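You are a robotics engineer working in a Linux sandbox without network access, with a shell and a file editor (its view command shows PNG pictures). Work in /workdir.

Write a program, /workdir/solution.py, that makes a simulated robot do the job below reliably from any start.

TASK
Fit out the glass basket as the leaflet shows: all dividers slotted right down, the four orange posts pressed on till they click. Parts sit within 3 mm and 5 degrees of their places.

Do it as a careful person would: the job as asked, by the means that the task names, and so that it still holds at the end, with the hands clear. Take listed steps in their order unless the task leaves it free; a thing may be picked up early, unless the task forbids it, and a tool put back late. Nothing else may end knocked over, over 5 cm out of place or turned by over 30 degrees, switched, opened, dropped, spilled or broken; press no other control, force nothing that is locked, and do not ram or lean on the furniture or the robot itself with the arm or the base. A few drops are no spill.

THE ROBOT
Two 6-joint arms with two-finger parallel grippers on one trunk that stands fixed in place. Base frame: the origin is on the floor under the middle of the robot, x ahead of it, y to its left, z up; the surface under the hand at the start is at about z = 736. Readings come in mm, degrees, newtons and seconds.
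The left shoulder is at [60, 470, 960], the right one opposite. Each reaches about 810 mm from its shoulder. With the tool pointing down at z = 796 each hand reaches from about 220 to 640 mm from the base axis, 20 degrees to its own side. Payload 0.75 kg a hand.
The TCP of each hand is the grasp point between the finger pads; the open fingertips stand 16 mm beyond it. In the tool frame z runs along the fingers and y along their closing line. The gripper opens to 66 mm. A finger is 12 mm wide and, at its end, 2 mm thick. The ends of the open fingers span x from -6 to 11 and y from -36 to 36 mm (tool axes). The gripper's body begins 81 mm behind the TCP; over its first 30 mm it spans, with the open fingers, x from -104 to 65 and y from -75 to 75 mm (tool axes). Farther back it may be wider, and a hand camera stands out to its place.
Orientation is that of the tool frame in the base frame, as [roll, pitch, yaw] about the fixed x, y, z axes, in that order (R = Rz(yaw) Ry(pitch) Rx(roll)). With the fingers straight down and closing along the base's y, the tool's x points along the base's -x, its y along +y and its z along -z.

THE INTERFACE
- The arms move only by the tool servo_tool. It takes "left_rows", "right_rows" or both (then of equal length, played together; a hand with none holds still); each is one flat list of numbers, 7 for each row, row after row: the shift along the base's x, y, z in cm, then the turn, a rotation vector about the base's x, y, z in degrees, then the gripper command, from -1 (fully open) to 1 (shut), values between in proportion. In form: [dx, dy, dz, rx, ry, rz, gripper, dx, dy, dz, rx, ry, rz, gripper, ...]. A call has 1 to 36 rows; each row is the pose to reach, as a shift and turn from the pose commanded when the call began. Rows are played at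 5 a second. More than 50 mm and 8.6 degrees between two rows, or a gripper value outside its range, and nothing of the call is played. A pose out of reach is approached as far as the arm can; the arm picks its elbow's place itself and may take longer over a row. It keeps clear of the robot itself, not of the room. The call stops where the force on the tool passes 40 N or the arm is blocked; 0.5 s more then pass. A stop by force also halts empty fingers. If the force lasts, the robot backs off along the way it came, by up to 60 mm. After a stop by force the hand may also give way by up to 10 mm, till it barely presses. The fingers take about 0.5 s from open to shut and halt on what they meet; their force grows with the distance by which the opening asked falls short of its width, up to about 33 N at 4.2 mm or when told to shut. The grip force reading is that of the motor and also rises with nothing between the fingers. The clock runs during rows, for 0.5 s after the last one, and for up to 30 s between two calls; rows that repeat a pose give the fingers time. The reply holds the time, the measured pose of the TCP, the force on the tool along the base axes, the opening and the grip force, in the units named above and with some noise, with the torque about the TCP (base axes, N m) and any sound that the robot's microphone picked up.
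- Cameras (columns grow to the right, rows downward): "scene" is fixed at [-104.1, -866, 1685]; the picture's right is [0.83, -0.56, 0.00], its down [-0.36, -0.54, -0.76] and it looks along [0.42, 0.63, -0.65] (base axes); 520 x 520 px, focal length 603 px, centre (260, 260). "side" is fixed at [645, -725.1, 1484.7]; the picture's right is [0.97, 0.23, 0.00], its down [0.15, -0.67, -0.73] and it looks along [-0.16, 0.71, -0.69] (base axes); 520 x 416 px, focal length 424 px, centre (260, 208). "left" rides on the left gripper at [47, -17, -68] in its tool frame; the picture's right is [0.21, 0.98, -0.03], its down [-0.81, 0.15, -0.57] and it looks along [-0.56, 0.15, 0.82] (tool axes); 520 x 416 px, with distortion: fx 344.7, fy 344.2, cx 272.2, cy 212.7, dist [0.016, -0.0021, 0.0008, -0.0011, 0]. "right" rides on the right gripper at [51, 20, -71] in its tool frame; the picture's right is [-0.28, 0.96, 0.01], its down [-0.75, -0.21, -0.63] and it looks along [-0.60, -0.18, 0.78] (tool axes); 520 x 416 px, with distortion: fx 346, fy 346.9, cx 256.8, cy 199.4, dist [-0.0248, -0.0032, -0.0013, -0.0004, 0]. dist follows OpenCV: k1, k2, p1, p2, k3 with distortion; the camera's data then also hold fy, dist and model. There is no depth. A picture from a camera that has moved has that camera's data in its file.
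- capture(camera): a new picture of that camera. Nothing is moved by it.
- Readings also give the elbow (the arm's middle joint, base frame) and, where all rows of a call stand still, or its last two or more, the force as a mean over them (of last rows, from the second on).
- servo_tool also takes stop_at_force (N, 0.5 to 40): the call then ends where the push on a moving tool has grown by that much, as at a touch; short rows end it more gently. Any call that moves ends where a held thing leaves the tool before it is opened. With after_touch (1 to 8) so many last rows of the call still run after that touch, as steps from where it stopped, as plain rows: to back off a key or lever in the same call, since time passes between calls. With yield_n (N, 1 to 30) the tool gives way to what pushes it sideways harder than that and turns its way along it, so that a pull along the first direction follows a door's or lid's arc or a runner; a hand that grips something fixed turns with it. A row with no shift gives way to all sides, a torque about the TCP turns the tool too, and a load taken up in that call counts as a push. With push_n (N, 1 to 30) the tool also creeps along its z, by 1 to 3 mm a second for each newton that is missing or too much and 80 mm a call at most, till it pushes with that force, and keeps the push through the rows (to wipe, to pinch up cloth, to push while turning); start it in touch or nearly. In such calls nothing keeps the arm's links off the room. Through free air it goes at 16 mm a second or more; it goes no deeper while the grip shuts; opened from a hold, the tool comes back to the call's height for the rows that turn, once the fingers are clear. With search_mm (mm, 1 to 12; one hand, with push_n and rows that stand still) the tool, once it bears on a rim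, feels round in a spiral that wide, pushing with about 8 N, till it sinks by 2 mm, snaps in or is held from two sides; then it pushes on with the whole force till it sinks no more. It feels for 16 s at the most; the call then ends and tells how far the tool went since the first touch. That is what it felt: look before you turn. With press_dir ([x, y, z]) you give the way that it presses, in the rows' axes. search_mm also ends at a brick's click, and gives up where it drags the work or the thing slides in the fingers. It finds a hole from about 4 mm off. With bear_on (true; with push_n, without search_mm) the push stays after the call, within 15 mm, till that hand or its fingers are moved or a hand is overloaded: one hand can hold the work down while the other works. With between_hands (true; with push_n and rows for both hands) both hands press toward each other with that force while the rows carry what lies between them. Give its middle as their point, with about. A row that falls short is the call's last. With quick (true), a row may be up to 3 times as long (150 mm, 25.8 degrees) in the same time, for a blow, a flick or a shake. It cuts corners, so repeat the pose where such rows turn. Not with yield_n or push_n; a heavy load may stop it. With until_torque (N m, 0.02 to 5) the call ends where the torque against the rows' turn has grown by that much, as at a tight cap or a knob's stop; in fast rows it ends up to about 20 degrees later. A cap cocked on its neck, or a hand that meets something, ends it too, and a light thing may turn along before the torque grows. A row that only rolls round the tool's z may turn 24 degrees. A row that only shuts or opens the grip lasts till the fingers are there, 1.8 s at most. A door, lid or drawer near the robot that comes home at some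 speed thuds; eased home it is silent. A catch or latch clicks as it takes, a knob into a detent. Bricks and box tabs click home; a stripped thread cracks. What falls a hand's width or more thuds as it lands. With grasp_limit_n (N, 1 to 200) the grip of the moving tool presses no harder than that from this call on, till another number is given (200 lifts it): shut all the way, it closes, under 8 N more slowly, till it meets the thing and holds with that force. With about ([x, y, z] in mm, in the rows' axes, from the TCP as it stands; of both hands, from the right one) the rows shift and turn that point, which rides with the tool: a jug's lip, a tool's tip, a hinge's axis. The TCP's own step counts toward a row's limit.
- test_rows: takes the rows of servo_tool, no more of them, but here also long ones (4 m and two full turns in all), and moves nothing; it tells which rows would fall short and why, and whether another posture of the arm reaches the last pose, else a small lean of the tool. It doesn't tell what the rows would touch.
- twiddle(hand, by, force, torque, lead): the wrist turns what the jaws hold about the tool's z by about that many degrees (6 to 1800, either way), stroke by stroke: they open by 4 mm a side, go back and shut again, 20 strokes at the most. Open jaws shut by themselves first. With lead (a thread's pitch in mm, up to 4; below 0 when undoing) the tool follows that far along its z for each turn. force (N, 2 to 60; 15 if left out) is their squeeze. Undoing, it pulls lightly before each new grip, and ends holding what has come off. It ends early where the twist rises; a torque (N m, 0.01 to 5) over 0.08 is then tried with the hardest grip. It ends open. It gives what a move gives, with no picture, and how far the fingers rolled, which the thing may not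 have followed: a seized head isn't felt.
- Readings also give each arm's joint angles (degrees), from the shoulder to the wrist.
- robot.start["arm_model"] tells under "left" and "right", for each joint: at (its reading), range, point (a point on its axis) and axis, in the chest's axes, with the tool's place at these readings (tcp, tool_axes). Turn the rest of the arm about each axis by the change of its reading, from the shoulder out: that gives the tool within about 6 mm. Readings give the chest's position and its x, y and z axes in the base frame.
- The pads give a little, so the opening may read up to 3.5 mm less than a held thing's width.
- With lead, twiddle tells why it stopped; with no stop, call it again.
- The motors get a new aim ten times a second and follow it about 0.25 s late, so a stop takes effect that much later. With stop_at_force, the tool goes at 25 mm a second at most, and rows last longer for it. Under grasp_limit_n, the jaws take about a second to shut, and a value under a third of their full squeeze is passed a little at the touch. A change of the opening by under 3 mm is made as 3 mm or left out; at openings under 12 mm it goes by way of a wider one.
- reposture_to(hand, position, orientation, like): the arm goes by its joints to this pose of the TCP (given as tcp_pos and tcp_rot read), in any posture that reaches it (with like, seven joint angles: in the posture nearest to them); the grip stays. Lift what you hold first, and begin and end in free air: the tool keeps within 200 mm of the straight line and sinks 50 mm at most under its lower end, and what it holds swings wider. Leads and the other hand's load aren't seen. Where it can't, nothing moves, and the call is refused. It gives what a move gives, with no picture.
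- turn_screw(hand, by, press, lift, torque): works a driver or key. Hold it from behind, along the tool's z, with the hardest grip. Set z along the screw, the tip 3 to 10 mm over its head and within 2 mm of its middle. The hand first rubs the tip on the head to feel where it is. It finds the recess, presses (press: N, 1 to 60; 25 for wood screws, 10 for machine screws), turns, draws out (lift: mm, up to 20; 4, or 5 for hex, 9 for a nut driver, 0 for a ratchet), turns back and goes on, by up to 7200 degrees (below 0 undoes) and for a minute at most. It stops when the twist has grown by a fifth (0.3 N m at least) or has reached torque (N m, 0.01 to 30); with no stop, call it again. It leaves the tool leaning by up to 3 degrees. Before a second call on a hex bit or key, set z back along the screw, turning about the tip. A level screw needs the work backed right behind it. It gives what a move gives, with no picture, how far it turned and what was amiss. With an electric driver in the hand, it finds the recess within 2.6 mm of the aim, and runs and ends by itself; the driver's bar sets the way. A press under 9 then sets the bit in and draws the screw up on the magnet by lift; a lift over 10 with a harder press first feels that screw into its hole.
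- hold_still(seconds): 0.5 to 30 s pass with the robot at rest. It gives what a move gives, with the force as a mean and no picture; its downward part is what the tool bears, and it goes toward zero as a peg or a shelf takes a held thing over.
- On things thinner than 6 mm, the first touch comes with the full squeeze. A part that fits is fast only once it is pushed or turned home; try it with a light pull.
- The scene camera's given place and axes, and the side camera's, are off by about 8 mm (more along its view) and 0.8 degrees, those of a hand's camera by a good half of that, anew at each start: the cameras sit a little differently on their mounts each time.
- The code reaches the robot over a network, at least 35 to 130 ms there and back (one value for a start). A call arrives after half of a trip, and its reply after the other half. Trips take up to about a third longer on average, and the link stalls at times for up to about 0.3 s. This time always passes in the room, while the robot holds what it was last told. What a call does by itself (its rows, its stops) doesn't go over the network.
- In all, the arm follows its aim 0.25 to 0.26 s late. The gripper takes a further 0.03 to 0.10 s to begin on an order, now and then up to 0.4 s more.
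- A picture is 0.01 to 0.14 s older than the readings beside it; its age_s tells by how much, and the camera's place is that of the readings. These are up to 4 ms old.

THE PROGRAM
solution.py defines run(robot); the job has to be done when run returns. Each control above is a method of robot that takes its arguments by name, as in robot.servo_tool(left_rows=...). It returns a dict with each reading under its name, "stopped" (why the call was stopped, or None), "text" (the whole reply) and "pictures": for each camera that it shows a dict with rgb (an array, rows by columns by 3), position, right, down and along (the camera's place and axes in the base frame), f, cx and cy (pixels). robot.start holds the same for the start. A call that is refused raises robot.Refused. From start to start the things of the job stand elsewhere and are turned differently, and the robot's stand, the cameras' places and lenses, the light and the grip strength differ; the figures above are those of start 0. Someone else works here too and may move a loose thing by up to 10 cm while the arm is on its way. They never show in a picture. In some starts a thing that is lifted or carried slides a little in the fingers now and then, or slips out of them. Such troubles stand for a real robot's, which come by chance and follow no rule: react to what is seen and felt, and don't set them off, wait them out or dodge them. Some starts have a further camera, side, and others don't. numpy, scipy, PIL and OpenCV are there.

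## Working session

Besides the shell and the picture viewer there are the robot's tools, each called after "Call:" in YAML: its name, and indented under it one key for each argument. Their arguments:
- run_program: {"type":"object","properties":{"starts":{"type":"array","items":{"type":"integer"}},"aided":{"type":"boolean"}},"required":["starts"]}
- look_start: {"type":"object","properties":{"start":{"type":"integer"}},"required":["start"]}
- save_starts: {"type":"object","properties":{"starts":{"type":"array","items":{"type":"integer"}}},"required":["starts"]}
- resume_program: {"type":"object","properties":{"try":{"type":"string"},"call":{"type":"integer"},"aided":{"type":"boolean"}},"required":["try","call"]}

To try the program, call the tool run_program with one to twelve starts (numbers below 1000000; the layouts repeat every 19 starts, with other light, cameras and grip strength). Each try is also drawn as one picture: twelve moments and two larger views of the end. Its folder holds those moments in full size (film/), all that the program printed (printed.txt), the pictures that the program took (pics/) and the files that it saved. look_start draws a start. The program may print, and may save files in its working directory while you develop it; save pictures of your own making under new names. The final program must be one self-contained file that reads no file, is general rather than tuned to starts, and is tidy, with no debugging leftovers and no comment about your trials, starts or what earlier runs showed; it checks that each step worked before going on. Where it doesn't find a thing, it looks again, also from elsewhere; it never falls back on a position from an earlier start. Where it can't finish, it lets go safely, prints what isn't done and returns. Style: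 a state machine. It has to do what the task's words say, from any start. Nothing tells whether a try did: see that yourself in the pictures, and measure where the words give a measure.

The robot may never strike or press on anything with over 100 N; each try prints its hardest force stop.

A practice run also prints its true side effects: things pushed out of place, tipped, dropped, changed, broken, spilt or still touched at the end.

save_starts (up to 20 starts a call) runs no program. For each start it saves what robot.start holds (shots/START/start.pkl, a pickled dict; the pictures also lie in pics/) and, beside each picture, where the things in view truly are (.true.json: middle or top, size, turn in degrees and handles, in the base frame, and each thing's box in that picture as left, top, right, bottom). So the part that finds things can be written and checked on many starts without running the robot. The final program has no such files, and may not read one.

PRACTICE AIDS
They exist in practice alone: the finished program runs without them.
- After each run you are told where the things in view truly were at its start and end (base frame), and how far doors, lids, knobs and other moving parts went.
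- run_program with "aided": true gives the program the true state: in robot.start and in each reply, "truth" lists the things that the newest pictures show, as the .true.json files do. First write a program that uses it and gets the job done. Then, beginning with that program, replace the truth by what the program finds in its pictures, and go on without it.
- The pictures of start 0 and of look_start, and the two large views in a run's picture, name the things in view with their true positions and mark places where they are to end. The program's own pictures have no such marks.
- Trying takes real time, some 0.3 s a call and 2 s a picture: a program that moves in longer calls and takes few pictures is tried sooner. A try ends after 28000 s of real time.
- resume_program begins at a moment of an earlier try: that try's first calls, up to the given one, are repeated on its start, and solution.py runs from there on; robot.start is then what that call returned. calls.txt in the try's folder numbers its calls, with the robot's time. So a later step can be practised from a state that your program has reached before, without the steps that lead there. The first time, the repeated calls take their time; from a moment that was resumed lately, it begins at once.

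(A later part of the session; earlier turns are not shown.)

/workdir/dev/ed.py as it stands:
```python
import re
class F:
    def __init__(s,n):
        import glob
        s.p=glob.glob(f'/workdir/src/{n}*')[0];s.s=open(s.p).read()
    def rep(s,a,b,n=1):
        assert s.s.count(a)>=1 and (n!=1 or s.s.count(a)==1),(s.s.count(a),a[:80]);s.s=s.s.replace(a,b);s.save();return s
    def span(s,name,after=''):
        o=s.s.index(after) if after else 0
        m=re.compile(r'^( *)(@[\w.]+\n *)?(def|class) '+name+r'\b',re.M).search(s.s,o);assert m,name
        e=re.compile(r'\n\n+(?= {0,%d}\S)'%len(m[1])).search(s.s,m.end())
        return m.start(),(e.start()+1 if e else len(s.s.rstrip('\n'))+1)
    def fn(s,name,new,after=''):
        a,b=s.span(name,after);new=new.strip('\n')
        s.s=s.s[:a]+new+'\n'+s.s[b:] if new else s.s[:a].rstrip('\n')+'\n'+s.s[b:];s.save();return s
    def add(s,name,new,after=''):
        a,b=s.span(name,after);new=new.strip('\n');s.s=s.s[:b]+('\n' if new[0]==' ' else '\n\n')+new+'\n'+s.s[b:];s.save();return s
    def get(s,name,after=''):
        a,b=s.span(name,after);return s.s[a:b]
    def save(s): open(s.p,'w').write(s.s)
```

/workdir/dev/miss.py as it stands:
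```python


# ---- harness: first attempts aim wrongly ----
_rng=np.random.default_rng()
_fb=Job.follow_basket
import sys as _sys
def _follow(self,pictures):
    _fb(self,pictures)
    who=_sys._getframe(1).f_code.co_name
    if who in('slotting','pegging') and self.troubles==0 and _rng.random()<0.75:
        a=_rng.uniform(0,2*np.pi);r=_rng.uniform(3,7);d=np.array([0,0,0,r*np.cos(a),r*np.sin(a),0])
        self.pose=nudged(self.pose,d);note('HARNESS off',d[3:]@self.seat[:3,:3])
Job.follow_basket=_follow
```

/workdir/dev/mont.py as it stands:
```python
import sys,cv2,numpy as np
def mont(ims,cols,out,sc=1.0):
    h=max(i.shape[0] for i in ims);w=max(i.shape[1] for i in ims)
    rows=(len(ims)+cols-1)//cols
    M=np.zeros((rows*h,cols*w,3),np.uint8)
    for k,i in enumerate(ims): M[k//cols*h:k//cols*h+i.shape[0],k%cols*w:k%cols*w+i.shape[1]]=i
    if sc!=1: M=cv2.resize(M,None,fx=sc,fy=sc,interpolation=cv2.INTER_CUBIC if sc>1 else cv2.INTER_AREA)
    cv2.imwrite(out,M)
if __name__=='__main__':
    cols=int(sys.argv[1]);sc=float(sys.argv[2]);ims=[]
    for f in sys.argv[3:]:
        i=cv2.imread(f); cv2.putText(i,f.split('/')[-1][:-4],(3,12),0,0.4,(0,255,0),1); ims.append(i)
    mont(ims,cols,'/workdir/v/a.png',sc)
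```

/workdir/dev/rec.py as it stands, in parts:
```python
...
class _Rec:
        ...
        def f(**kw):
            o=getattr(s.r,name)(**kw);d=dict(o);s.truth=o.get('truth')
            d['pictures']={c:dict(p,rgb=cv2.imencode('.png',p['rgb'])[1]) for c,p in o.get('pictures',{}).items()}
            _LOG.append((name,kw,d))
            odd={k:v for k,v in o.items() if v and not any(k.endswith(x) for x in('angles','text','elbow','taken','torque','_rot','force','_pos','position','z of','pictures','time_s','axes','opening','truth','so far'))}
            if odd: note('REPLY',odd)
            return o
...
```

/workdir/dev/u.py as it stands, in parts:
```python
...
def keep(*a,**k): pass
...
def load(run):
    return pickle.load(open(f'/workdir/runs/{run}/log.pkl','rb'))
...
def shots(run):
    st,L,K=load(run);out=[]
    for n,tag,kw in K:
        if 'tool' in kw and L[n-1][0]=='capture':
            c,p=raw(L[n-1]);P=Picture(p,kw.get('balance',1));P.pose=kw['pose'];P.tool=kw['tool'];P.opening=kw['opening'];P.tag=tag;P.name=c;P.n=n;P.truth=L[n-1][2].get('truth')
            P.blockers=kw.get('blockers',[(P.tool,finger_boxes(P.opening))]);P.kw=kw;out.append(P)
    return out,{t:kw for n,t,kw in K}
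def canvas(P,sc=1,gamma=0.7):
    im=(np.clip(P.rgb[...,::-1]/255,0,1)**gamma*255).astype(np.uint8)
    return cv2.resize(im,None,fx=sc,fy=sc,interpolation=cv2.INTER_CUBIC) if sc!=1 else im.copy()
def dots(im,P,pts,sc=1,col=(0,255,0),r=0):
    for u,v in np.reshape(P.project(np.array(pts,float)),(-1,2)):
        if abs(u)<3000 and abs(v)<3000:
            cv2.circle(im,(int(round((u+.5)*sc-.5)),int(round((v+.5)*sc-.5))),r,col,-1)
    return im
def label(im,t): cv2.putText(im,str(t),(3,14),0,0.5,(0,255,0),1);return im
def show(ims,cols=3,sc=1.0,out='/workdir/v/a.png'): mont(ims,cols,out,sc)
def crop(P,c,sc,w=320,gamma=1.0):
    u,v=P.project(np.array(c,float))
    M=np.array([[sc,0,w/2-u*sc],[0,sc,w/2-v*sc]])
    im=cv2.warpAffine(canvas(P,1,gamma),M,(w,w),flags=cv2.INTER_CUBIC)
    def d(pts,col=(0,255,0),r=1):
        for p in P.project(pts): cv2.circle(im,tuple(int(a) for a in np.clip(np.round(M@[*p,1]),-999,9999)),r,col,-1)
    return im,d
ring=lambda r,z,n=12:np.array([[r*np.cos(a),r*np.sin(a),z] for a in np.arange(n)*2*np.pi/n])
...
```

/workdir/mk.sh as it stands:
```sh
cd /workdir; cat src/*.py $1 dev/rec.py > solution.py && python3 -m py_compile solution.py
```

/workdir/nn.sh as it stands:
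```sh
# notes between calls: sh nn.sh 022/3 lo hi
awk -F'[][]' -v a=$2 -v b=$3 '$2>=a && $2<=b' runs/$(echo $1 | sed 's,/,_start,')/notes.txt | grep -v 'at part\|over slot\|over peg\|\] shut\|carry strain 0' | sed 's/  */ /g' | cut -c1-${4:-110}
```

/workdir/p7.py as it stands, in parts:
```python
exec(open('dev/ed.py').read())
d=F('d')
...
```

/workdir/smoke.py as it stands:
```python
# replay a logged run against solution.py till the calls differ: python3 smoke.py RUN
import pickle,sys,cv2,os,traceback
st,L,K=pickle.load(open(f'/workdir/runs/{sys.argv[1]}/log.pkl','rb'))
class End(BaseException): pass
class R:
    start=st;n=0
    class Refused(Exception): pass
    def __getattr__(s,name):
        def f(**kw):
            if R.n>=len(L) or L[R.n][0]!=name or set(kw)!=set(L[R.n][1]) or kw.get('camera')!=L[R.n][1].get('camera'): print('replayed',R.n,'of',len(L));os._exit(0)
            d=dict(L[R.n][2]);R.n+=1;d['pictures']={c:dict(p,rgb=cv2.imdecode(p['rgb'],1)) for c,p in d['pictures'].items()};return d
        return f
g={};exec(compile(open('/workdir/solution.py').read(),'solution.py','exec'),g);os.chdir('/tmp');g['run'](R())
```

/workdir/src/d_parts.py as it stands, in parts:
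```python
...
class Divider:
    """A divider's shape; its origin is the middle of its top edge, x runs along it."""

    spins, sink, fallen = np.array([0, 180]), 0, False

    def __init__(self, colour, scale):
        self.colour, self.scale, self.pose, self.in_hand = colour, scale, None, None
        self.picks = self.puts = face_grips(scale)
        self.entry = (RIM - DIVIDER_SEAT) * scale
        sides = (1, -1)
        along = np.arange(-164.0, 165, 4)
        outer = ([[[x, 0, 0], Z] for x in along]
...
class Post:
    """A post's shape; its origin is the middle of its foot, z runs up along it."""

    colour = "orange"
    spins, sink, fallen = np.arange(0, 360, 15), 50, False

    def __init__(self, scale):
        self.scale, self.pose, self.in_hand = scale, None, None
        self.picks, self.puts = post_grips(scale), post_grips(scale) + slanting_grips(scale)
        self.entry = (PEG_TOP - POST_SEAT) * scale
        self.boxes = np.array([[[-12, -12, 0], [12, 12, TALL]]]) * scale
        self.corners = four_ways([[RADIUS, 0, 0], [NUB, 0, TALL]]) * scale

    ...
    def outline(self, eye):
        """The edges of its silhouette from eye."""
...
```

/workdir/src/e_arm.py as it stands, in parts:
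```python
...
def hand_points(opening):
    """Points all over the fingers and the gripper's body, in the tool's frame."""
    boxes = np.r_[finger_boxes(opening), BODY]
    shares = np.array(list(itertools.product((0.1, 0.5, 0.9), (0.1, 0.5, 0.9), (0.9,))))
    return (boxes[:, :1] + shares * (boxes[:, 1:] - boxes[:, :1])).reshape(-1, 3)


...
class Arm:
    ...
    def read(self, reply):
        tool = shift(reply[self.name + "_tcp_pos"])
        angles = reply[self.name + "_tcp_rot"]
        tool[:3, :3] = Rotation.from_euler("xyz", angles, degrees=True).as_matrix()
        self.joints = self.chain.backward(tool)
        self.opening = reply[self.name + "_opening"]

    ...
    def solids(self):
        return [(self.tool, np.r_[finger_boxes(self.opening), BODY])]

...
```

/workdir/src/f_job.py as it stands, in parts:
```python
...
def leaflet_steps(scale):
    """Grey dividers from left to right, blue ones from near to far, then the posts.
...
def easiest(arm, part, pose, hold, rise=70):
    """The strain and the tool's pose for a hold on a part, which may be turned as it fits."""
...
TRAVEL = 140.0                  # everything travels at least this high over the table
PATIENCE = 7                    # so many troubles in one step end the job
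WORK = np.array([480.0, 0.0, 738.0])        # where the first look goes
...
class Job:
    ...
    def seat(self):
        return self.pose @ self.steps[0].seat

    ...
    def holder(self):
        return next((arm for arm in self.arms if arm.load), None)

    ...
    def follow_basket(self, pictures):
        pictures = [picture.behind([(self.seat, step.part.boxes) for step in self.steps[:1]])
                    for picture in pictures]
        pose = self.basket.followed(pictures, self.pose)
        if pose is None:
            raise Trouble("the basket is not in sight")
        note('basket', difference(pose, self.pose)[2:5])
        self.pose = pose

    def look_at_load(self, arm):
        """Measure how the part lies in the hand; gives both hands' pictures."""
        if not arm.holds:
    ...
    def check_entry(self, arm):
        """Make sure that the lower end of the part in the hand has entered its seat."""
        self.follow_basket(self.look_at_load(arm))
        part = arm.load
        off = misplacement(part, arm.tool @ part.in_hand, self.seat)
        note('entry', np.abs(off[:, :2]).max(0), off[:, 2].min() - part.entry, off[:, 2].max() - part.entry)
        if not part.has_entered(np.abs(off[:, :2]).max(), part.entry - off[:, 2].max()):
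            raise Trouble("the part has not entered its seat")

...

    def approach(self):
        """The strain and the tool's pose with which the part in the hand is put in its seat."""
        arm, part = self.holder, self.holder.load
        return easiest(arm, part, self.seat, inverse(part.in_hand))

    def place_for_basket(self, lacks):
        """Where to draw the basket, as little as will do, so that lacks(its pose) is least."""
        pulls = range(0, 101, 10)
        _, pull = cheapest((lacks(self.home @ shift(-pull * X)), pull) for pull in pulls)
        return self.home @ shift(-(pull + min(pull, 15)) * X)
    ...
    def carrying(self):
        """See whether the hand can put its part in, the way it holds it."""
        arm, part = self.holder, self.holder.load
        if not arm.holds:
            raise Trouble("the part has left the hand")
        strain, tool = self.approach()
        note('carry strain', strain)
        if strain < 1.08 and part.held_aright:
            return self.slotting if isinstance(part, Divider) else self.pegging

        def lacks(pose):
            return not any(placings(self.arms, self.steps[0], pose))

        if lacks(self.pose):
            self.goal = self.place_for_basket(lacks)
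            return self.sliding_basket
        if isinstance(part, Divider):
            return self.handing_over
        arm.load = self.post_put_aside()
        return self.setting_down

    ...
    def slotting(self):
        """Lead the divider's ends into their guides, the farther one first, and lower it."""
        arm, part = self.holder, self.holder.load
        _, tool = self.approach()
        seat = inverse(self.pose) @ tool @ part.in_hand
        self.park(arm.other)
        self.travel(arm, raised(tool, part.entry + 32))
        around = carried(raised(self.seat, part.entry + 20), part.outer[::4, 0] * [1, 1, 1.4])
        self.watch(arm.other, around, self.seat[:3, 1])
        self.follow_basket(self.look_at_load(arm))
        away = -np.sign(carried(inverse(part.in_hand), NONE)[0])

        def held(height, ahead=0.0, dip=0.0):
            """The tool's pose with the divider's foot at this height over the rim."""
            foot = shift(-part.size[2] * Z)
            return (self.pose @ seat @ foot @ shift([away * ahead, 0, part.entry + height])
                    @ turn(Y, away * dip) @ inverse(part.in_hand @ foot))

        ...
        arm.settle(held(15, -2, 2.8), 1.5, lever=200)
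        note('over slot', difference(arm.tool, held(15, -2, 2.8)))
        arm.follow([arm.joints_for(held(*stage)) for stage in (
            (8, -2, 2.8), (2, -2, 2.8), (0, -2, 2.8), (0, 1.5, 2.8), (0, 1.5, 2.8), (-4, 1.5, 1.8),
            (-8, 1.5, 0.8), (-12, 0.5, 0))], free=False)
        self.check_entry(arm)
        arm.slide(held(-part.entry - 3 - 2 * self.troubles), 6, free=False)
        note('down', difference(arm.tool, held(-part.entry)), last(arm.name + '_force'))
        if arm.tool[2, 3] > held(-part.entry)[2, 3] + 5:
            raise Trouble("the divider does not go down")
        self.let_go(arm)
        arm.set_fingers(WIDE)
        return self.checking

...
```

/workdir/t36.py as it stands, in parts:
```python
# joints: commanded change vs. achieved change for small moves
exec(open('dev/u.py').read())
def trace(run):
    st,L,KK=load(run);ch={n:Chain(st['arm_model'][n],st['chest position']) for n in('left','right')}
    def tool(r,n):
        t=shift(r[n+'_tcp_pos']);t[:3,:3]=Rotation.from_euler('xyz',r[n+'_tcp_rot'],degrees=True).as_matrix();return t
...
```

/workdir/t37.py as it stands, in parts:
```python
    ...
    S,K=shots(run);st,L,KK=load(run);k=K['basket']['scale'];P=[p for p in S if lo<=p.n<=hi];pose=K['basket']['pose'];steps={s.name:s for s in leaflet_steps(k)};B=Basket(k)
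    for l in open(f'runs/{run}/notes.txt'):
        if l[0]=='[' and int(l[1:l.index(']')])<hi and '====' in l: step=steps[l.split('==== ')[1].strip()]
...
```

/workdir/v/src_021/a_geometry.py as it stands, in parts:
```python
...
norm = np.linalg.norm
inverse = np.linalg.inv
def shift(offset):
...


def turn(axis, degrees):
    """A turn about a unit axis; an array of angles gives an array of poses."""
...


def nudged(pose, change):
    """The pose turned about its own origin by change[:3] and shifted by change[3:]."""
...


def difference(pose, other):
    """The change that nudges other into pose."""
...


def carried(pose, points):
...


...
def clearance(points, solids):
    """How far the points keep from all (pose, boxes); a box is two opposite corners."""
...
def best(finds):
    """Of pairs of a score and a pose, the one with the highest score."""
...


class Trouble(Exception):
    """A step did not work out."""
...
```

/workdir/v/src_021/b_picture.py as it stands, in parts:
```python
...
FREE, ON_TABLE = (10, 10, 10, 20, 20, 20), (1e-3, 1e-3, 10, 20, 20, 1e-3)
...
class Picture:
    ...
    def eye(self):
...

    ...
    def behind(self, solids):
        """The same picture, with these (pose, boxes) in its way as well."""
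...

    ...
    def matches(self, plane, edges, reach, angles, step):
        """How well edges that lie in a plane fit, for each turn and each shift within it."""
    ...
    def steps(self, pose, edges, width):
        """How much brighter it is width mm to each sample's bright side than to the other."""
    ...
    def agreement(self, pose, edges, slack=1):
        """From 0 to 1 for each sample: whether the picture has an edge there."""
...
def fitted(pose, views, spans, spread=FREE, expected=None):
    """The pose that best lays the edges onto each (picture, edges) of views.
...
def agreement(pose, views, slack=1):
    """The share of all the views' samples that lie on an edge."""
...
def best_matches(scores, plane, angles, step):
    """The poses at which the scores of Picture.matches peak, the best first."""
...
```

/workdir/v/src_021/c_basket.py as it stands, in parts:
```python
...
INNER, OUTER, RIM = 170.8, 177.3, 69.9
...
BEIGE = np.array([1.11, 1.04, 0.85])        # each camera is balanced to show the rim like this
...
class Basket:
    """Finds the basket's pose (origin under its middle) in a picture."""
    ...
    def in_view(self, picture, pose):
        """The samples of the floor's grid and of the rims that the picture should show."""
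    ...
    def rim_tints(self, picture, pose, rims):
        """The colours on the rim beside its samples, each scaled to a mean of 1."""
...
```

```bash
cd /workdir && sh nn.sh 022/6 60 900 | grep -v '\] basket\|settle\|followed\|\] plan\|press \|REPLY' | awk '/====/{if(t>1)printf "%s",b;b="";t=0} /TROUBLE/{t++} {b=b $0 "\n"} END{if(t>1)printf "%s",b}' | cut -c1-100; cat > /tmp/z.py <<'E'
exec(open('dev/u.py').read())
for k in (0.91,1.02):
  B=Basket(k);S=leaflet_steps(k);B.contents=[(s.seat,s.part.boxes) for s in S[:7]];s=S[7]
  for j in range(6):
    print(k,np.array([clearance(carried(s.seat@g.pose,hand_points(4)),B.solids(np.eye(4))) for g in s.part.puts[10*j:10*j+10]]).round(1))
  s=S[8];print(np.array([min(clearance(carried(s.seat@t@g.pose,hand_points(22)),B.solids(np.eye(4))) for t in turn(Z,Post.spins)) for g in s.part.puts]).round(1))
E
python3 /tmp/z.py
```

```text
[188] ==== grey divider 4 from the left
[206] in fingers 0.42 5 [-0.08 0.58 -0.1 0.71 -0.34 -1.49]
[206] HARNESS off [-4.28 4.39 0. ]
[212] in fingers 0.75 5 [ -0.01 10.7 -0.03 2.9 -0.11 -25.47]
[212] is_at True [(159, 0.21), (199, 0.7), (185, 0.65)]
[212] entry [7.4 5.45] -60.29 2.28
[212] TROUBLE slotting the part has not entered its seat 
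[232] in fingers 0.44 5 [-0.14 0.56 -0.18 0.47 -0.44 -1.04]
[236] in fingers 0.65 1 [ 0.07 -0.09 -0.08 0.2 -0.08 0.15]
[236] entry [0.58 0.45] -13.67 -11.59
[237] down [-0.06 -0.37 -0.05 1.16 -1.36 7.02] [-4.0, 10.3, 13.4]
[237] TROUBLE slotting the divider does not go down 
[257] in fingers 0.63 1 [-0.05 1.31 -0.12 -0.18 -0.23 -2.85]
[263] in fingers 0.68 1 [-0.05 -0.07 -0.1 -0.23 -0.25 -0.13]
[263] entry [0.08 1.52] -8.10 -7.55
[264] down [-0.22 -0.26 0.15 1.33 -3.35 7.9 ] [-6.4, 8.3, 13.6]
[264] TROUBLE slotting the divider does not go down 
[284] in fingers 0.72 1 [-0.01 0.86 -0.06 0.72 -0.05 -1.8 ]
[288] in fingers 0.69 1 [ 0.05 0.18 0.07 0.01 0.26 -1.15]
[288] entry [0.07 2.4 ] -14.90 -11.92
[289] down [-0.63 -0.6 -0.51 1.88 -3.36 8.05] [-6.6, 9.0, 19.3]
[289] TROUBLE slotting the divider does not go down 
[309] in fingers 0.66 4 [ 0.05 1.77 0.1 0.28 0.23 -3.8 ]
[316] in fingers 0.66 1 [0.09 0.01 0.04 0.21 0.15 0.09]
[316] entry [0.58 0.2 ] -12.28 -10.49
[317] down [-0.64 -0.63 -0.14 2.37 -3.26 10.01] [-5.5, 10.3, 14.3]
[317] TROUBLE slotting the divider does not go down 
[336] in fingers 0.53 5 [ 0.13 1.32 -0.12 0.09 0.15 -4.66]
[340] in fingers 0.67 1 [-0.05 0.29 -0.02 0.22 -0.22 -0.03]
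[340] entry [0.17 0.62] -15.20 -11.79
[341] down [-1.05 -1.12 -0.28 4.32 -6.4 10.18] [-7.2, 16.8, 19.6]
[341] TROUBLE slotting the divider does not go down 
[354] carry strain 1.23
[354] meet [400. 0. 960.19] 0.00 [ 67.74 -0. -15.86] -15.00 94.52 0 0
[359] in fingers 0.70 5 [-0.05 2.21 0.03 -0.32 -0.27 -4.44]
[374] in fingers 0.70 1 [ 0.01 0.75 -0.16 -0.16 0.04 0.84]
[380] in fingers 0.79 1 [ 0.09 -0.3 -0.09 -0.68 -0. -0.17]
[380] entry [0.76 0.64] -15.86 -11.90
[381] down [ 0.32 -0.84 -0.02 2.64 2.32 -0.2 ] [-3.1, -4.5, 21.4]
[386] seated 0.91 0.00 [ 0.38 -0.01 0.59 0. ]
[386] ==== blue divider 1 from the front
[403] in fingers 0.76 1 [ 0.02 -0.53 -0. 0.48 -0.03 0.53]
[403] HARNESS off [-3.88 -4.23 -0. ]
[407] in fingers 0.72 1 [ 0.17 0.66 0.03 0.41 0.22 -0.64]
[407] is_at True [(95, 0.43), (122, 0.34), (272, 0.83)]
[407] entry [4.6 7.56] 1.19 1.53
[407] TROUBLE slotting the part has not entered its seat 
[420] is_at True [(2319, 0.49), (754, 0.32), (621, 0.93)]
[426] in fingers 0.80 1 [-0.02 0.16 -0.03 0.43 -0.16 -0.1 ]
[426] is_at True [(213, 0.49), (154, 0.24), (306, 0.81)]
[438] in fingers 0.70 4 [ 0.14 3.91 0.07 1.53 0.17 -4.66]
[438] is_at True [(114, 0.4), (182, 0.36), (286, 0.82)]
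[438] entry [1.33 2.71] -21.12 2.22
[438] TROUBLE slotting the part has not entered its seat 
[451] is_at True [(2480, 0.5), (729, 0.37), (586, 0.91)]
[457] in fingers 0.84 1 [-0.09 -0.15 -0.03 -0.68 -0.2 0.17]
[461] in fingers 0.72 1 [-0.02 0.25 0.04 0.45 0.12 0.2 ]
[461] entry [0.8 0.45] -16.02 -12.09
[462] down [-0.04 0.29 -0.07 0.22 2.51 0.56] [-3.6, -5.6, 21.3]
[467] seated 0.86 0.72 [-0.05 0.72 -0.2 0.63]
[638] ==== far right post
[653] in fingers 0.78 2 [ 0.11 -0.15 0. -0.97 -0.06 0.86]
[653] HARNESS off [-3.42 -5.25 -0. ]
[658] in fingers 0.79 2 [-0.08 0.3 -0. 0.02 0.09 0. ]
[658] entry [0.32 4.44] -0.54 -0.36
[658] TROUBLE pressing the part has not entered its seat 
[677] in fingers 0.80 2 [ 0.08 -0.93 -0. -0.5 0.01 0.47]
[684] in fingers 0.78 2 [ 0.06 -0.52 -0. 0.41 -0.02 -0.2 ]
[684] entry [2.95 0.34] -1.04 -0.64
[684] TROUBLE pressing the part has not entered its seat 
[703] in fingers 0.76 2 [-0.14 1.48 -0. -0.81 0.15 0.36]
[707] in fingers 0.76 2 [-0.04 1.92 -0. -0.15 0.01 -0.24]
[707] entry [1.12 0.18] -2.39 -1.95
[714] seated 0.96 -0.15 [0.96 0.96] [-0.02 0.52]
0.91 [ 9.8 11.2 12.7 12.2 11.2 10.1  8.7  7.1  5.4  3.5]
0.91 [10.2 11.2 12.7 12.8 11.4 10.1  9.   8.   7.2  6.6]
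0.91 [13.6 14.3 15.2 14.4 13.7 13.1 12.6 12.2 12.  11.9]
0.91 [ 8.9 10.3 10.3  8.8  7.4  6.1  4.9  4.   3.2  2.6]
0.91 [10.2 11.1 11.2 10.4  9.7  9.1  8.6  8.2  7.   5.6]
0.91 [11.4 12.4 12.2 12.  12.  12.  12.2 11.5 10.6  9.6]
[ 1.9  1.9  1.6  1.8  1.9  1.3  2.1  1.7  2.   2.3  2.1 -0.2  1.5  1.8  2.   1.5  2.4]
1.02 [10.5 11.8 13.7 14.6 12.5 10.5  8.8  7.2  5.8  4.7]
1.02 [13.2 14.6 16.1 16.2 14.8 13.5 12.4 11.4 10.6  7.6]
1.02 [17.  17.8 18.6 17.8 17.1 16.5 16.  15.6 15.4 14.3]
1.02 [11.5 12.8 13.3 11.7 10.3  9.   7.9  6.9  6.1  2.9]
1.02 [12.2 13.6 13.3 12.4 11.6 10.7  9.6  8.4  7.   5.6]
1.02 [14.3 15.4 15.  14.5 13.9 13.2 12.4 11.5 11.  10.9]
[ 1.1  1.1  0.9  1.1  1.1  0.6  1.4  0.9  1.3  2.   1.7 -1.5  0.7  1.   1.6  1.9  2.3]
```

```bash
cd /workdir && cat > /tmp/e.py <<'E'
exec(open('dev/ed.py').read())
c=F('c');f=F('f')
c.fn('is_at','''
    def support(self, pictures, pose):
        """How well each sample fits: of the grid, and of the beige rims along x and along y."""
        groups = []
        for picture in pictures:
            grid, rims = self.in_view(picture, pose)
            beige = norm(self.rim_tints(picture, pose, rims) - BEIGE, axis=1) < 0.11
            scores = picture.agreement(pose, rims) * beige
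            lengthwise = np.abs(rims[:, 1, 0]) > 0.5
            groups.append([picture.agreement(pose, grid), scores[lengthwise], scores[~lengthwise]])
        return [np.concatenate(group) for group in zip(*groups)]
''')
c.fn('followed','''
    def followed(self, pictures, expected):
        """The pose after it may have slid on the table; None if the pictures do not tell."""
        def rated(pose, rounds=((5, 3), (2, 1.5)), least=0.27):
            for spans in rounds:
                views = [(p, np.concatenate(self.in_view(p, pose))) for p in pictures]
                pose = fitted(pose, views, spans, ON_TABLE)
            loose = fitted(pose, views, (2, 1.5), (0.2, 0.2, 0.2, 1, 1, 1))
            grid, *rims = self.support(pictures, loose)
            way = norm(difference(pose, expected) * [3, 3, 3, 1, 1, 1])
            share, margin = (least, -8) if way < 9 else (max(least, 0.5), 5)
            merit = (np.concatenate(rims) - 0.45).sum()
            fits = (merit > 5 and grid.sum() > share * len(grid) - 12
                    and all(scores.sum() > share * len(scores) + margin for scores in rims))
            if least > 0.5 and not fits or least < 0.5 and fits and way > 3: note('is_at', round(way, 1), [(len(g), round(float(g.mean()), 2)) for g in (grid, *rims) if len(g)])
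            return fits * (merit + min(len(grid), 100) * grid.sum() / (len(grid) + 10)
                           + max(0, 10 - way)), pose

        score, pose = rated(expected, least=0.7)
        if not score:
            plane, angles = expected @ shift(RIM * self.scale * Z), np.arange(-30, 30, 0.75)
            scores = sum(picture.matches(plane, self.rims[self.rims[:, 2].any(1)][::3], 130,
                                         angles, 2) for picture in pictures)
            guesses = [match @ inverse(plane) @ expected
                       for match in itertools.islice(best_matches(scores, plane, angles, 2), 6)]
            guesses += [expected @ shift([x, y, 0]) for x in (0, -5, 5) for y in (0, -5, 5)]
            score, pose = best([rated(expected, [(2, 1.5)]), *map(rated, guesses)])
        return pose if score else None
''')
f.rep('''        if arm.tool[2, 3] > held(-part.entry)[2, 3] + 5:
            raise Trouble("the divider does not go down")
''','')
f.rep('''        note('basket', difference(pose, self.pose)[2:5])
        self.pose = pose
''','''        note('basket', difference(pose, self.pose)[2:5])
        keep('followed', before=self.pose, pose=pose, contents=list(self.basket.contents), blockers=[p.blockers for p in pictures])
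        way = pose[:3, 3] - self.pose[:3, 3]
        self.pose, self.drawn = pose, self.drawn + way * (norm(way) < SHOVE)
''')
f.rep('''PATIENCE = 7 ''','''SHOVE = 25.0                    # the work itself slides the basket by less, from look to look
PATIENCE = 7 ''')
f.fn('approach','''
    def approach(self):
        """The tool's pose with the part in the hand in its seat; None if it is held amiss."""
        arm, part = self.holder, self.holder.load
        strain, tool = easiest(arm, part, self.seat, inverse(part.in_hand))
        room = clearance(carried(tool, hand_points(round(arm.opening))), self.solids)
        note('carry strain', strain, room)
        return tool if strain < 1.08 and room > part.least_room and part.held_aright else None
''')
f.rep('''        strain, tool = self.approach()
        note('carry strain', strain)
        if strain < 1.08 and part.held_aright:
''','''        if self.approach() is not None:
''')
f.rep("_, tool = self.approach()","tool = self.approach()",2)
f.rep('''        self.follow_basket(self.look_at_load(arm))
        away =''','''        self.follow_basket(self.look_at_load(arm))
        if self.approach() is None:
            return self.carrying
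        away =''')
f.rep('''        self.follow_basket(self.look_at_load(arm))
        tool =''','''        self.follow_basket(self.look_at_load(arm))
        if self.approach() is None:
            return self.carrying
        tool =''')
d=F('d')
d.rep("    spins, sink, fallen = np.array([0, 180]), 0, False","    spins, sink, least_room, fallen = np.array([0, 180]), 0, 0.5, False")
d.rep("    spins, sink, fallen = np.arange(0, 360, 15), 50, False","    spins, sink, least_room, fallen = np.arange(0, 360, 15), 50, -3, False")
E
python3 /tmp/e.py
cat > t38.py <<'E'
# offline basket tracking from perturbed poses, at the 'held' looks; also hand room
exec(open('dev/u.py').read())
def note(*a): pass
rng=np.random.default_rng(1);R=[]
for d in sys.argv[1:]:
    run=d.replace('/','_start');S,K=shots(run);st,L,KK=load(run);k=K['basket']['scale'];P={p.n:p for p in S};steps=leaflet_steps(k);B=Basket(k)
    N=open(f'runs/{run}/notes.txt').read().split('\n');held={n:kw for n,t,kw in KK if t=='held'}
    for l in N:
        if '====' in l: i=[s.name for s in steps].index(l.split('==== ')[1]);B.contents=[(s.seat,s.part.boxes) for s in steps[:i]]
        if '] basket' in l and (n:=int(l[1:l.index(']')])) in held:
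            kw=held[n];true=nudged(kw['basket'],np.r_[0,0,np.array(l.split('[')[2].strip(']').split(),float),0])
            a=rng.uniform(0,6.3);r=rng.choice([0,4,6,8,12]);g=nudged(true,np.array([0,0,rng.normal()*r/10,r*np.cos(a),r*np.sin(a),0]))
            pics=[P[m].behind([(kw['pose'],steps[i].part.boxes),(g@steps[i].seat,steps[i].part.boxes)]) for m in(n-1,n)]
            t=time.time();p=B.followed(pics,g);e=np.nan if p is None else norm(difference(p,true)*[3,3,3,1,1,1]);R.append((r,e,time.time()-t))
            if not e<1.5: print(d,n,steps[i].name,r,round(e,1))
R=np.array(R)
for r in (0,4,6,8,12): m=R[R[:,0]==r];print(r,len(m),'none',np.isnan(m[:,1]).sum(),'wrong',(m[:,1]>1.5).sum(),'slow',(m[:,2]>.3).sum(),m[:,2].max().round(1))
E
(python3 t38.py 021/112 021/113 021/114 021/115 021/116 > /tmp/a.txt & python3 t38.py 021/118 021/119 021/121 021/122 021/123 > /tmp/b.txt; wait); cat /tmp/a.txt /tmp/b.txt
cat > /tmp/z.py <<'E'
exec(open('dev/u.py').read())
for d in sorted(glob.glob('runs/02[12]*')+glob.glob('runs/016*')):
    run=d[5:];st,L,KK=load(run);k=[kw['scale'] for n,t,kw in KK if t=='basket'][0];steps=leaflet_steps(k);B=Basket(k)
    N=open(f'runs/{run}/notes.txt').read().split('\n');held={n:kw for n,t,kw in KK if t=='held'};sh={n:kw for n,t,kw in KK if t=='shot'}
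    for j,l in enumerate(N):
        if '====' in l: i=[s.name for s in steps].index(l.split('==== ')[1]);B.contents=[(s.seat,s.part.boxes) for s in steps[:i]]
        if '] entry' in l:
            n=int(l[1:l.index(']')]);kw=held[n];s=steps[i];seat=min(kw['basket']@s.seat@turn(Z,s.part.spins),key=lambda p:norm(difference(p,kw['pose'])[:3]))
            c=clearance(carried(seat@inverse(kw['pose'])@sh[n-1]['tool'],hand_points(round(sh[n-1]['opening']))),B.solids(kw['basket']))
            dn=N[j+1].split('[')[2].strip('] ').split()[5] if 'down' in N[j+1] else '0'
            if c<(3 if i<8 else -1) or float(dn)>1.2: print(run,n,i,round(c,1),dn,end=' | ')
E
python3 /tmp/z.py
```

```text
021/112 76 grey divider 1 from the left 12 nan
021/112 121 grey divider 3 from the left 12 15.8
021/113 99 grey divider 2 from the left 12 nan
021/113 278 blue divider 4 from the front 12 nan
021/114 127 grey divider 3 from the left 12 16.9
021/114 427 near right post 8 3.3
021/115 164 grey divider 4 from the left 12 nan
021/115 268 blue divider 4 from the front 12 12.3
021/115 378 near left post 6 3.8
021/116 311 blue divider 4 from the front 12 17.2
0 25 none 0 wrong 0 slow 0 0.1
4 29 none 0 wrong 0 slow 1 1.1
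6 24 none 0 wrong 1 slow 12 1.5
8 25 none 0 wrong 1 slow 17 1.6
12 28 none 4 wrong 4 slow 26 1.6
021/118 253 blue divider 4 from the front 8 13.5
021/118 257 blue divider 4 from the front 6 7.2
021/119 300 blue divider 4 from the front 12 nan
0 23 none 0 wrong 0 slow 2 1.6
4 26 none 0 wrong 0 slow 1 0.9
6 24 none 0 wrong 1 slow 4 1.5
8 25 none 0 wrong 1 slow 18 1.7
12 28 none 1 wrong 0 slow 28 1.6
016_start100 246 6 2.1 0.22 | 016_start103 204 5 2.5 0.19 | 016_start104 202 5 2.0 -0.15 | 016_start104 228 6 2.7 0.16 | 016_start105 267 6 2.7 -0.29 | 016_start105 337 7 2.7 0.42 | 016_start109 292 7 1.8 0.68 | 021_start112 127 2 2.3 2.19 | 021_start114 286 7 3.1 2.62 | 021_start117 76 0 27.9 31.67 | 021_start117 142 0 27.6 50.85 | 021_start119 300 7 1.7 0.58 | 021_start122 212 5 2.9 -0.52 | 021_start122 237 6 2.9 -0.44 | 021_start122 276 7 1.4 2.58 | 022_start17 190 3 -2.4 0 | 022_start17 213 3 -2.7 14.6 | 022_start17 241 3 -2.8 15.55 | 022_start17 267 3 -2.6 23.25 | 022_start17 291 3 -2.7 24.01 | 022_start17 316 3 -6.0 0 | 022_start17 340 3 -7.9 0 | 022_start3 283 6 2.0 -0.18 | 022_start3 312 7 2.6 0 | 022_start3 338 7 3.0 0 | 022_start3 362 7 2.8 0 | 022_start3 439 7 2.3 0 | 022_start3 470 7 0.6 0 | 022_start6 212 3 1.4 0 | 022_start6 236 3 0.8 7.02 | 022_start6 263 3 0.7 7.9 | 022_start6 288 3 0.6 8.05 | 022_start6 316 3 -1.0 10.01 | 022_start6 340 3 -1.1 10.18 | 022_start6 517 6 4.0 1.72 | 
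```

```bash
cd /workdir && cat > /tmp/e.py <<'E'
exec(open('dev/ed.py').read())
f=F('f');d=F('d')
d.rep("np.array([0, 180]), 0, 0.5, False","np.array([0, 180]), 0, 1, False")
f.rep('''        self.follow_basket(self.look_at_load(arm))
        if self.approach() is None:
            return self.carrying
''','''        self.check_hold(arm)
''',2)
f.add('look_at_load','''
    def check_hold(self, arm):
        """Make sure that the part still lies in the hand so that it can be put in."""
        self.follow_basket(self.look_at_load(arm))
        if self.approach() is None:
            raise Trouble("the part cannot be put in the way it is held")
''')
E
python3 /tmp/e.py; sh mk.sh; python3 -u smoke.py 016_start102 | tail -5; grep -c TROUBLE /tmp/notes.txt; grep is_at /tmp/notes.txt; sed -i 's/_rng.uniform(3,7)/_rng.uniform(4,8)/' dev/miss.py; sh mk.sh dev/miss.py
```

```text
0
```

Call:
run_program:
  starts: [3,17,8,14]
  aided: true

```text
start 3: the program ran to its end; ended at 699 s after 430 calls; force stops 0; side effects: none; picture: runs/023_start3/film.png
truly, at the start (base frame, mm): beige glass basket middle [548.0, 9.0, 791.0], turned -95.0 degrees; grey divider middle [556.0, 462.0, 782.0], turned -169.0 degrees; blue divider middle [534.0, -253.0, 782.0], turned 176.0 degrees; grey divider middle [557.0, 406.0, 782.0], turned -179.0 degrees; blue divider middle [531.0, -308.0, 782.0], turned 176.0 degrees; grey divider middle [558.0, 350.0, 782.0], turned -179.0 degrees; blue divider middle [527.0, -364.0, 782.0], turned 176.0 degrees; grey divider middle [559.0, 294.0, 782.0], turned -179.0 degrees; blue divider middle [522.0, -431.0, 782.0], turned 177.0 degrees; orange stacking post middle [428.0, 375.0, 776.0], turned 138.0 degrees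; orange stacking post middle [413.0, -330.0, 776.0], turned 114.0 degrees; orange stacking post middle [687.0, 380.0, 776.0], turned -92.0 degrees; orange stacking post middle [658.0, -345.0, 776.0], turned 58.0 degrees; black drain tray middle [529.0, -336.0, 759.0], turned -94.0 degrees; black drain tray middle [558.0, 378.0, 759.0], turned -89.0 degrees
truly, at the end (base frame, mm): beige glass basket middle [539.0, 5.0, 791.0], turned -94.0 degrees; grey divider middle [547.0, 109.0, 786.0], turned 176.0 degrees; blue divider middle [574.0, 4.0, 786.0], turned -94.0 degrees; grey divider middle [541.0, 40.0, 786.0], turned 175.0 degrees; blue divider middle [643.0, -2.0, 786.0], turned -94.0 degrees; grey divider middle [531.0, -98.0, 786.0], turned -5.0 degrees; blue divider middle [505.0, 9.0, 786.0], turned -94.0 degrees; grey divider middle [536.0, -29.0, 786.0], turned 176.0 degrees; blue divider middle [436.0, 14.0, 786.0], turned -95.0 degrees; orange stacking post middle [386.0, 184.0, 845.0], turned 127.0 degrees; orange stacking post middle [360.0, -147.0, 845.0], turned 168.0 degrees; orange stacking post middle [718.0, 158.0, 845.0], turned -52.0 degrees; orange stacking post middle [692.0, -173.0, 845.0], turned 101.0 degrees; black drain tray middle [529.0, -336.0, 759.0], turned -94.0 degrees; black drain tray middle [558.0, 378.0, 759.0], turned -89.0 degrees; new white cartridge middle [608.0, -517.0, 784.0], turned -93.0 degrees

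start 17: the program ran to its end; ended at 676 s after 391 calls; force stops 0; side effects: none; picture: runs/023_start17/film.png
truly, at the start (base frame, mm): beige glass basket middle [452.0, -24.0, 785.0], turned -85.0 degrees; grey divider middle [459.0, 433.0, 777.0], turned -171.0 degrees; blue divider middle [486.0, -285.0, 777.0], turned -167.0 degrees; grey divider middle [465.0, 408.0, 777.0], turned -171.0 degrees; blue divider middle [492.0, -336.0, 777.0], turned -171.0 degrees; grey divider middle [472.0, 344.0, 777.0], turned -171.0 degrees; blue divider middle [506.0, -399.0, 777.0], turned -171.0 degrees; grey divider middle [480.0, 293.0, 777.0], turned 19.0 degrees; blue divider middle [514.0, -449.0, 777.0], turned -171.0 degrees; orange stacking post middle [346.0, 358.0, 771.0], turned 27.0 degrees; orange stacking post middle [386.0, -391.0, 771.0], turned -25.0 degrees; orange stacking post middle [584.0, 387.0, 771.0], turned 95.0 degrees; orange stacking post middle [618.0, -356.0, 771.0], turned -148.0 degrees; black drain tray middle [502.0, -374.0, 756.0], turned -81.0 degrees
truly, at the end (base frame, mm): beige glass basket middle [450.0, -23.0, 785.0], turned -86.0 degrees; grey divider middle [443.0, 71.0, 781.0], turned -176.0 degrees; blue divider middle [545.0, -16.0, 781.0], turned -86.0 degrees; grey divider middle [448.0, 8.0, 781.0], turned -176.0 degrees; blue divider middle [356.0, -31.0, 781.0], turned -86.0 degrees; grey divider middle [453.0, -55.0, 781.0], turned -175.0 degrees; blue divider middle [419.0, -25.0, 781.0], turned -86.0 degrees; grey divider middle [458.0, -117.0, 781.0], turned -175.0 degrees; blue divider middle [482.0, -20.0, 781.0], turned -86.0 degrees; orange stacking post middle [288.0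, 116.0, 834.0], turned 15.0 degrees; orange stacking post middle [311.0, -186.0, 834.0], turned -95.0 degrees; orange stacking post middle [589.0, 139.0, 834.0], turned 113.0 degrees; orange stacking post middle [613.0, -162.0, 834.0], turned -158.0 degrees; black drain tray middle [468.0, 369.0, 756.0], turned -81.0 degrees; black drain tray middle [502.0, -373.0, 756.0], turned -82.0 degrees; new white cartridge middle [599.0, -511.0, 782.0], turned -86.0 degrees

start 8: the program ran to its end; ended at 826 s after 465 calls; force stops 0; side effects: none; picture: runs/023_start8/film.png
truly, at the start (base frame, mm): beige glass basket middle [496.0, 93.0, 775.0], turned -94.0 degrees; grey divider middle [429.0, 470.0, 767.0], turned 7.0 degrees; blue divider middle [474.0, -150.0, 767.0], turned 178.0 degrees; grey divider middle [429.0, 438.0, 767.0], turned -174.0 degrees; blue divider middle [474.0, -213.0, 767.0], turned 176.0 degrees; grey divider middle [435.0, 388.0, 767.0], turned -174.0 degrees; blue divider middle [470.0, -263.0, 767.0], turned 176.0 degrees; grey divider middle [439.0, 350.0, 767.0], turned -177.0 degrees; blue divider middle [467.0, -313.0, 767.0], turned 176.0 degrees; orange stacking post middle [317.0, 401.0, 761.0], turned 54.0 degrees; orange stacking post middle [356.0, -230.0, 761.0], turned 162.0 degrees; orange stacking post middle [547.0, 426.0, 761.0], turned -105.0 degrees; orange stacking post middle [588.0, -246.0, 761.0], turned 84.0 degrees; black drain tray middle [472.0, -238.0, 746.0], turned -94.0 degrees; black drain tray middle [432.0, 413.0, 746.0], turned -84.0 degrees
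truly, at the end (base frame, mm): beige glass basket middle [494.0, 94.0, 775.0], turned -94.0 degrees; grey divider middle [500.0, 187.0, 771.0], turned -4.0 degrees; blue divider middle [401.0, 100.0, 771.0], turned -94.0 degrees; grey divider middle [496.0, 125.0, 771.0], turned 176.0 degrees; blue divider middle [463.0, 96.0, 771.0], turned -94.0 degrees; grey divider middle [492.0, 63.0, 771.0], turned 176.0 degrees; blue divider middle [587.0, 87.0, 771.0], turned -94.0 degrees; grey divider middle [488.0, 1.0, 771.0], turned 176.0 degrees; blue divider middle [525.0, 92.0, 771.0], turned -94.0 degrees; orange stacking post middle [355.0, 253.0, 823.0], turned 152.0 degrees; orange stacking post middle [335.0, -45.0, 823.0], turned -143.0 degrees; orange stacking post middle [653.0, 233.0, 823.0], turned -168.0 degrees; orange stacking post middle [633.0, -65.0, 823.0], turned 67.0 degrees; black drain tray middle [432.0, 414.0, 746.0], turned -84.0 degrees; black drain tray middle [472.0, -238.0, 746.0], turned -94.0 degrees; new white cartridge middle [579.0, -403.0, 772.0], turned -85.0 degrees
picking: the part is no longer where it was
slotting: the part cannot be put in the way it is held

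start 14: the program ran to its end; ended at 659 s after 396 calls; force stops 0; side effects: none; picture: runs/023_start14/film.png
truly, at the start (base frame, mm): beige glass basket middle [485.0, 3.0, 773.0], turned -91.0 degrees; grey divider middle [480.0, -265.0, 765.0], turned 174.0 degrees; blue divider middle [471.0, 448.0, 765.0], turned 175.0 degrees; grey divider middle [466.0, 397.0, 765.0], turned 175.0 degrees; blue divider middle [457.0, 294.0, 765.0], turned 175.0 degrees; grey divider middle [462.0, 346.0, 765.0], turned 175.0 degrees; blue divider middle [469.0, -353.0, 765.0], turned 174.0 degrees; grey divider middle [475.0, -302.0, 765.0], turned 173.0 degrees; blue divider middle [467.0, -421.0, 765.0], turned 178.0 degrees; orange stacking post middle [345.0, 382.0, 759.0], turned -163.0 degrees; orange stacking post middle [354.0, -314.0, 759.0], turned 131.0 degrees; orange stacking post middle [565.0, 362.0, 759.0], turned -19.0 degrees; orange stacking post middle [591.0, -341.0, 759.0], turned 154.0 degrees; black drain tray middle [464.0, 371.0, 744.0], turned -95.0 degrees; black drain tray middle [472.0, -328.0, 744.0], turned -96.0 degrees
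truly, at the end (base frame, mm): beige glass basket middle [484.0, 3.0, 773.0], turned -91.0 degrees; grey divider middle [483.0, -30.0, 769.0], turned 179.0 degrees; blue divider middle [388.0, 3.0, 769.0], turned 89.0 degrees; grey divider middle [485.0, 98.0, 769.0], turned 179.0 degrees; blue divider middle [580.0, 0.0, 769.0], turned 89.0 degrees; grey divider middle [484.0, 34.0, 769.0], turned 179.0 degrees; blue divider middle [516.0, 2.0, 769.0], turned -91.0 degrees; grey divider middle [483.0, -94.0, 769.0], turned 179.0 degrees; blue divider middle [452.0, 3.0, 769.0], turned -91.0 degrees; orange stacking post middle [332.0, 158.0, 823.0], turned 133.0 degrees; orange stacking post middle [328.0, -149.0, 823.0], turned 176.0 degrees; orange stacking post middle [639.0, 154.0, 823.0], turned -80.0 degrees; orange stacking post middle [635.0, -153.0, 823.0], turned -145.0 degrees; black drain tray middle [464.0, 371.0, 744.0], turned -95.0 degrees; black drain tray middle [472.0, -328.0, 744.0], turned -96.0 degrees; new white cartridge middle [554.0, -522.0, 769.0], turned -90.0 degrees
pressing: the part has not entered its seat
```

```bash
cd /workdir && sed -i "s/who in('slotting','pegging')/who=='check_hold'/" dev/miss.py; for s in 8 14; do grep -B7 -A7 TROUBLE runs/023_start$s/notes.txt | grep -v 'divider [gb]\|\] post \['| sed 's/  */ /g' | cut -c1-120; done
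```

```text
[123] entry [0.95 0.59] -11.33 -11.15
[124] down [-0.09 0.14 -0. 0.4 -0.57 -0.26] [0.1, 0.2, 4.0]
[129] basket [ 0.06 -0.01 0.28]
[129] seated 0.90 0.12 [-0.53 0.12 -0.59 -0.08]
[129] ==== grey divider 4 from the left
[129] plan 1.31 left [-58.59 0. -13. ] 35.00 [437.2 348.86 794.64]
[133] divider followed 0.20 [-0. -0. -0.26 0.2 -4.38 0. ] 4
[133] TROUBLE picking the part is no longer where it was 
[154] basket [0. 0.15 0.38]
--
[269] at part [ 0.17 0.03 -0.25 -0.49 -0.75 -0.14]
[270] shut 2.90 [ 0.08 -0.06 -0.3 -0.28 -0.73 -0.54]
[272] carry strain 0.50 2.24
[272] carry strain 0.50 2.24
[277] in fingers 0.71 5 [ 0.09 6.08 0.07 3.21 0.38 -12.85]
[277] basket [ 0.06 0.02 -0.48]
[277] carry strain 0.28 -1.44
[277] TROUBLE slotting the part cannot be put in the way it is held 
[290] basket [-0.11 0.04 0.32]
[290] carry strain 0.27 -1.44
[290] meet [400. 0. 965.4] 0.09 [ 60.09 -0. -15.14] -20.00 80.02 0 0
[295] in fingers 0.75 1 [ 0.08 0.29 0.02 0.68 0.32 -0.17]
[298] at part [ 0.17 0.15 -0.2 0.07 -0.22 -0.05]
[299] shut 2.90 [ 0.07 0.24 -0.23 0.08 -0.24 -0.42]
[301] carry strain 0.21 8.63
[301] in fingers 0.87 2 [ 0.06 -0.47 -0. -0.6 0.21 0.82]
[301] basket [ 0.24 -0.15 -0.1 ]
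[301] carry strain 0.38 1.43
[305] over peg [-0.23 0.11 -0.07 0.3 0.31 0.37]
[308] in fingers 0.87 2 [ 0.04 -0.34 0. 0.14 -0.04 -0.16]
[308] basket [-0.03 0.03 -0.05]
[308] entry [3.24 2.94] 0.11 0.60
[308] TROUBLE pressing the part has not entered its seat 
[321] basket [-0.2 0.75 0.45]
[321] carry strain 0.34 1.59
[321] carry strain 0.34 1.59
[327] in fingers 0.86 2 [ 0.04 -0.08 -0. -0.13 -0.01 0.13]
[327] basket [ 0.08 -0.25 -0.25]
[327] carry strain 0.33 1.46
[330] over peg [ 0.09 -0.08 -0.23 0.54 0.22 -0.54]
```

```bash
cd /workdir && python3 t36.py 023/14:302-306; sh nn.sh 023/8 133 180 | grep -v 'post \['; grep 'divider grey' runs/023_start8/notes.txt | head -5; cat > /tmp/z.py <<'E'
exec(open('dev/u.py').read())
S,K=shots('023_start8');st,L,KK=load('023_start8');k=K['basket']['scale'];P={p.n:p for p in S};ims=[]
sv=[kw for n,t,kw in KK if t=='survey'][0]
im=canvas(P[133])
for c,p in sv['parts']:
    if c=='grey' and norm(p[:2,3]-[437,349])<10: dots(im,P[133],carried(p,Divider(c,k).top[:,0]))
ims.append(im)
S,K=shots('023_start14');st,L,KK=load('023_start14');k=K['basket']['scale'];P={p.n:p for p in S}
for n in(301,308):
    kw=[kw for m,t,kw in KK if t=='held' and m==n][0]
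    for m in(n-1,n):
        c=kw['pose'][:3,3];im,d=crop(P[m],c,min(4,norm(c-P[m].eye)/70),416,0.7);d(carried(kw['pose'],Post(k).outline(carried(inverse(kw['pose']),P[m].eye))[:,0]),r=0)
        for s in leaflet_steps(k)[8:]: d(carried(kw['basket']@s.seat,ring(6.5*k,14*k,24)),(255,0,0),0)
        ims.append(label(im,m))
show(ims,3,0.9)
E
python3 /tmp/z.py
```

```text
302 r 3 cmd [ 0.01  1.89 -1.36] got [-0.09  1.78 -0.4 ] lag [-0.    1.01 -0.08] play 1.26
303 r 1 cmd [0.22 0.01 0.76] got [ 0.04  0.28 -0.24] lag [0.17 0.74 0.92] play 1.26
304 r 1 cmd [ 0.03 -1.17 -0.36] got [ 0.1  -0.03 -0.11] lag [ 0.11 -0.4   0.67] play 1.26
305 r 1 cmd [-0.12 -0.36 -0.43] got [ 0.02  0.04 -0.24] lag [-0.02 -0.8   0.48] play 1.26
306 r 3 cmd [-0.14  2.57  1.2 ] got [-0.01  0.55  0.53] lag [-0.15  1.22  1.16] play 1.27
[133] divider followed 0.20 [-0. -0. -0.26 0.2 -4.38 0. ] 4
[133] TROUBLE picking the part is no longer where it was 
[154] basket [0. 0.15 0.38]
[172] divider blue 2.36 [ 464.39 -314.46 794.84] -4.04 1.00 0.87
[172] divider blue 2.35 [ 468.01 -264.35 794.9 ] -4.00 1.00 0.91
[172] divider blue 2.33 [ 471.62 -214.4 794.97] -4.00 1.00 0.90
[172] divider blue 2.2 [ 472.18 -151.49 794.85] -2.15 1.00 0.81
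[172] found ['orange', 'orange', 'blue', 'blue', 'blue', 'blue', 'orange', 'orange']
[172] seated 0.00 1.06 [ 2.03 1.06 -3.51 0.08]
[172] fallen 0.73 [435.3 367.95 18.72] [0. 0.88 0.47] 96.01
[172] ==== grey divider 4 from the left
[172] plan 4.36 left [ 0. -12. -15.78] 0.00 [432.74 392.33 767.33]
[176] fallen followed 0.68 [-0.01 -0.07 0.08 -0.07 0.23 -1.05]
[48] divider grey 1.01 [427.53 436.41 794.54] 6.24 1.00 0.83
[48] divider grey 1.02 [426.94 468.53 794.53] 6.65 1.00 0.85
[48] divider grey 1.02 [433.08 386.68 794.54] 6.20 1.00 0.82
[48] divider grey 1.01 [437.2  348.86 794.64] 2.62 1.00 0.83
```

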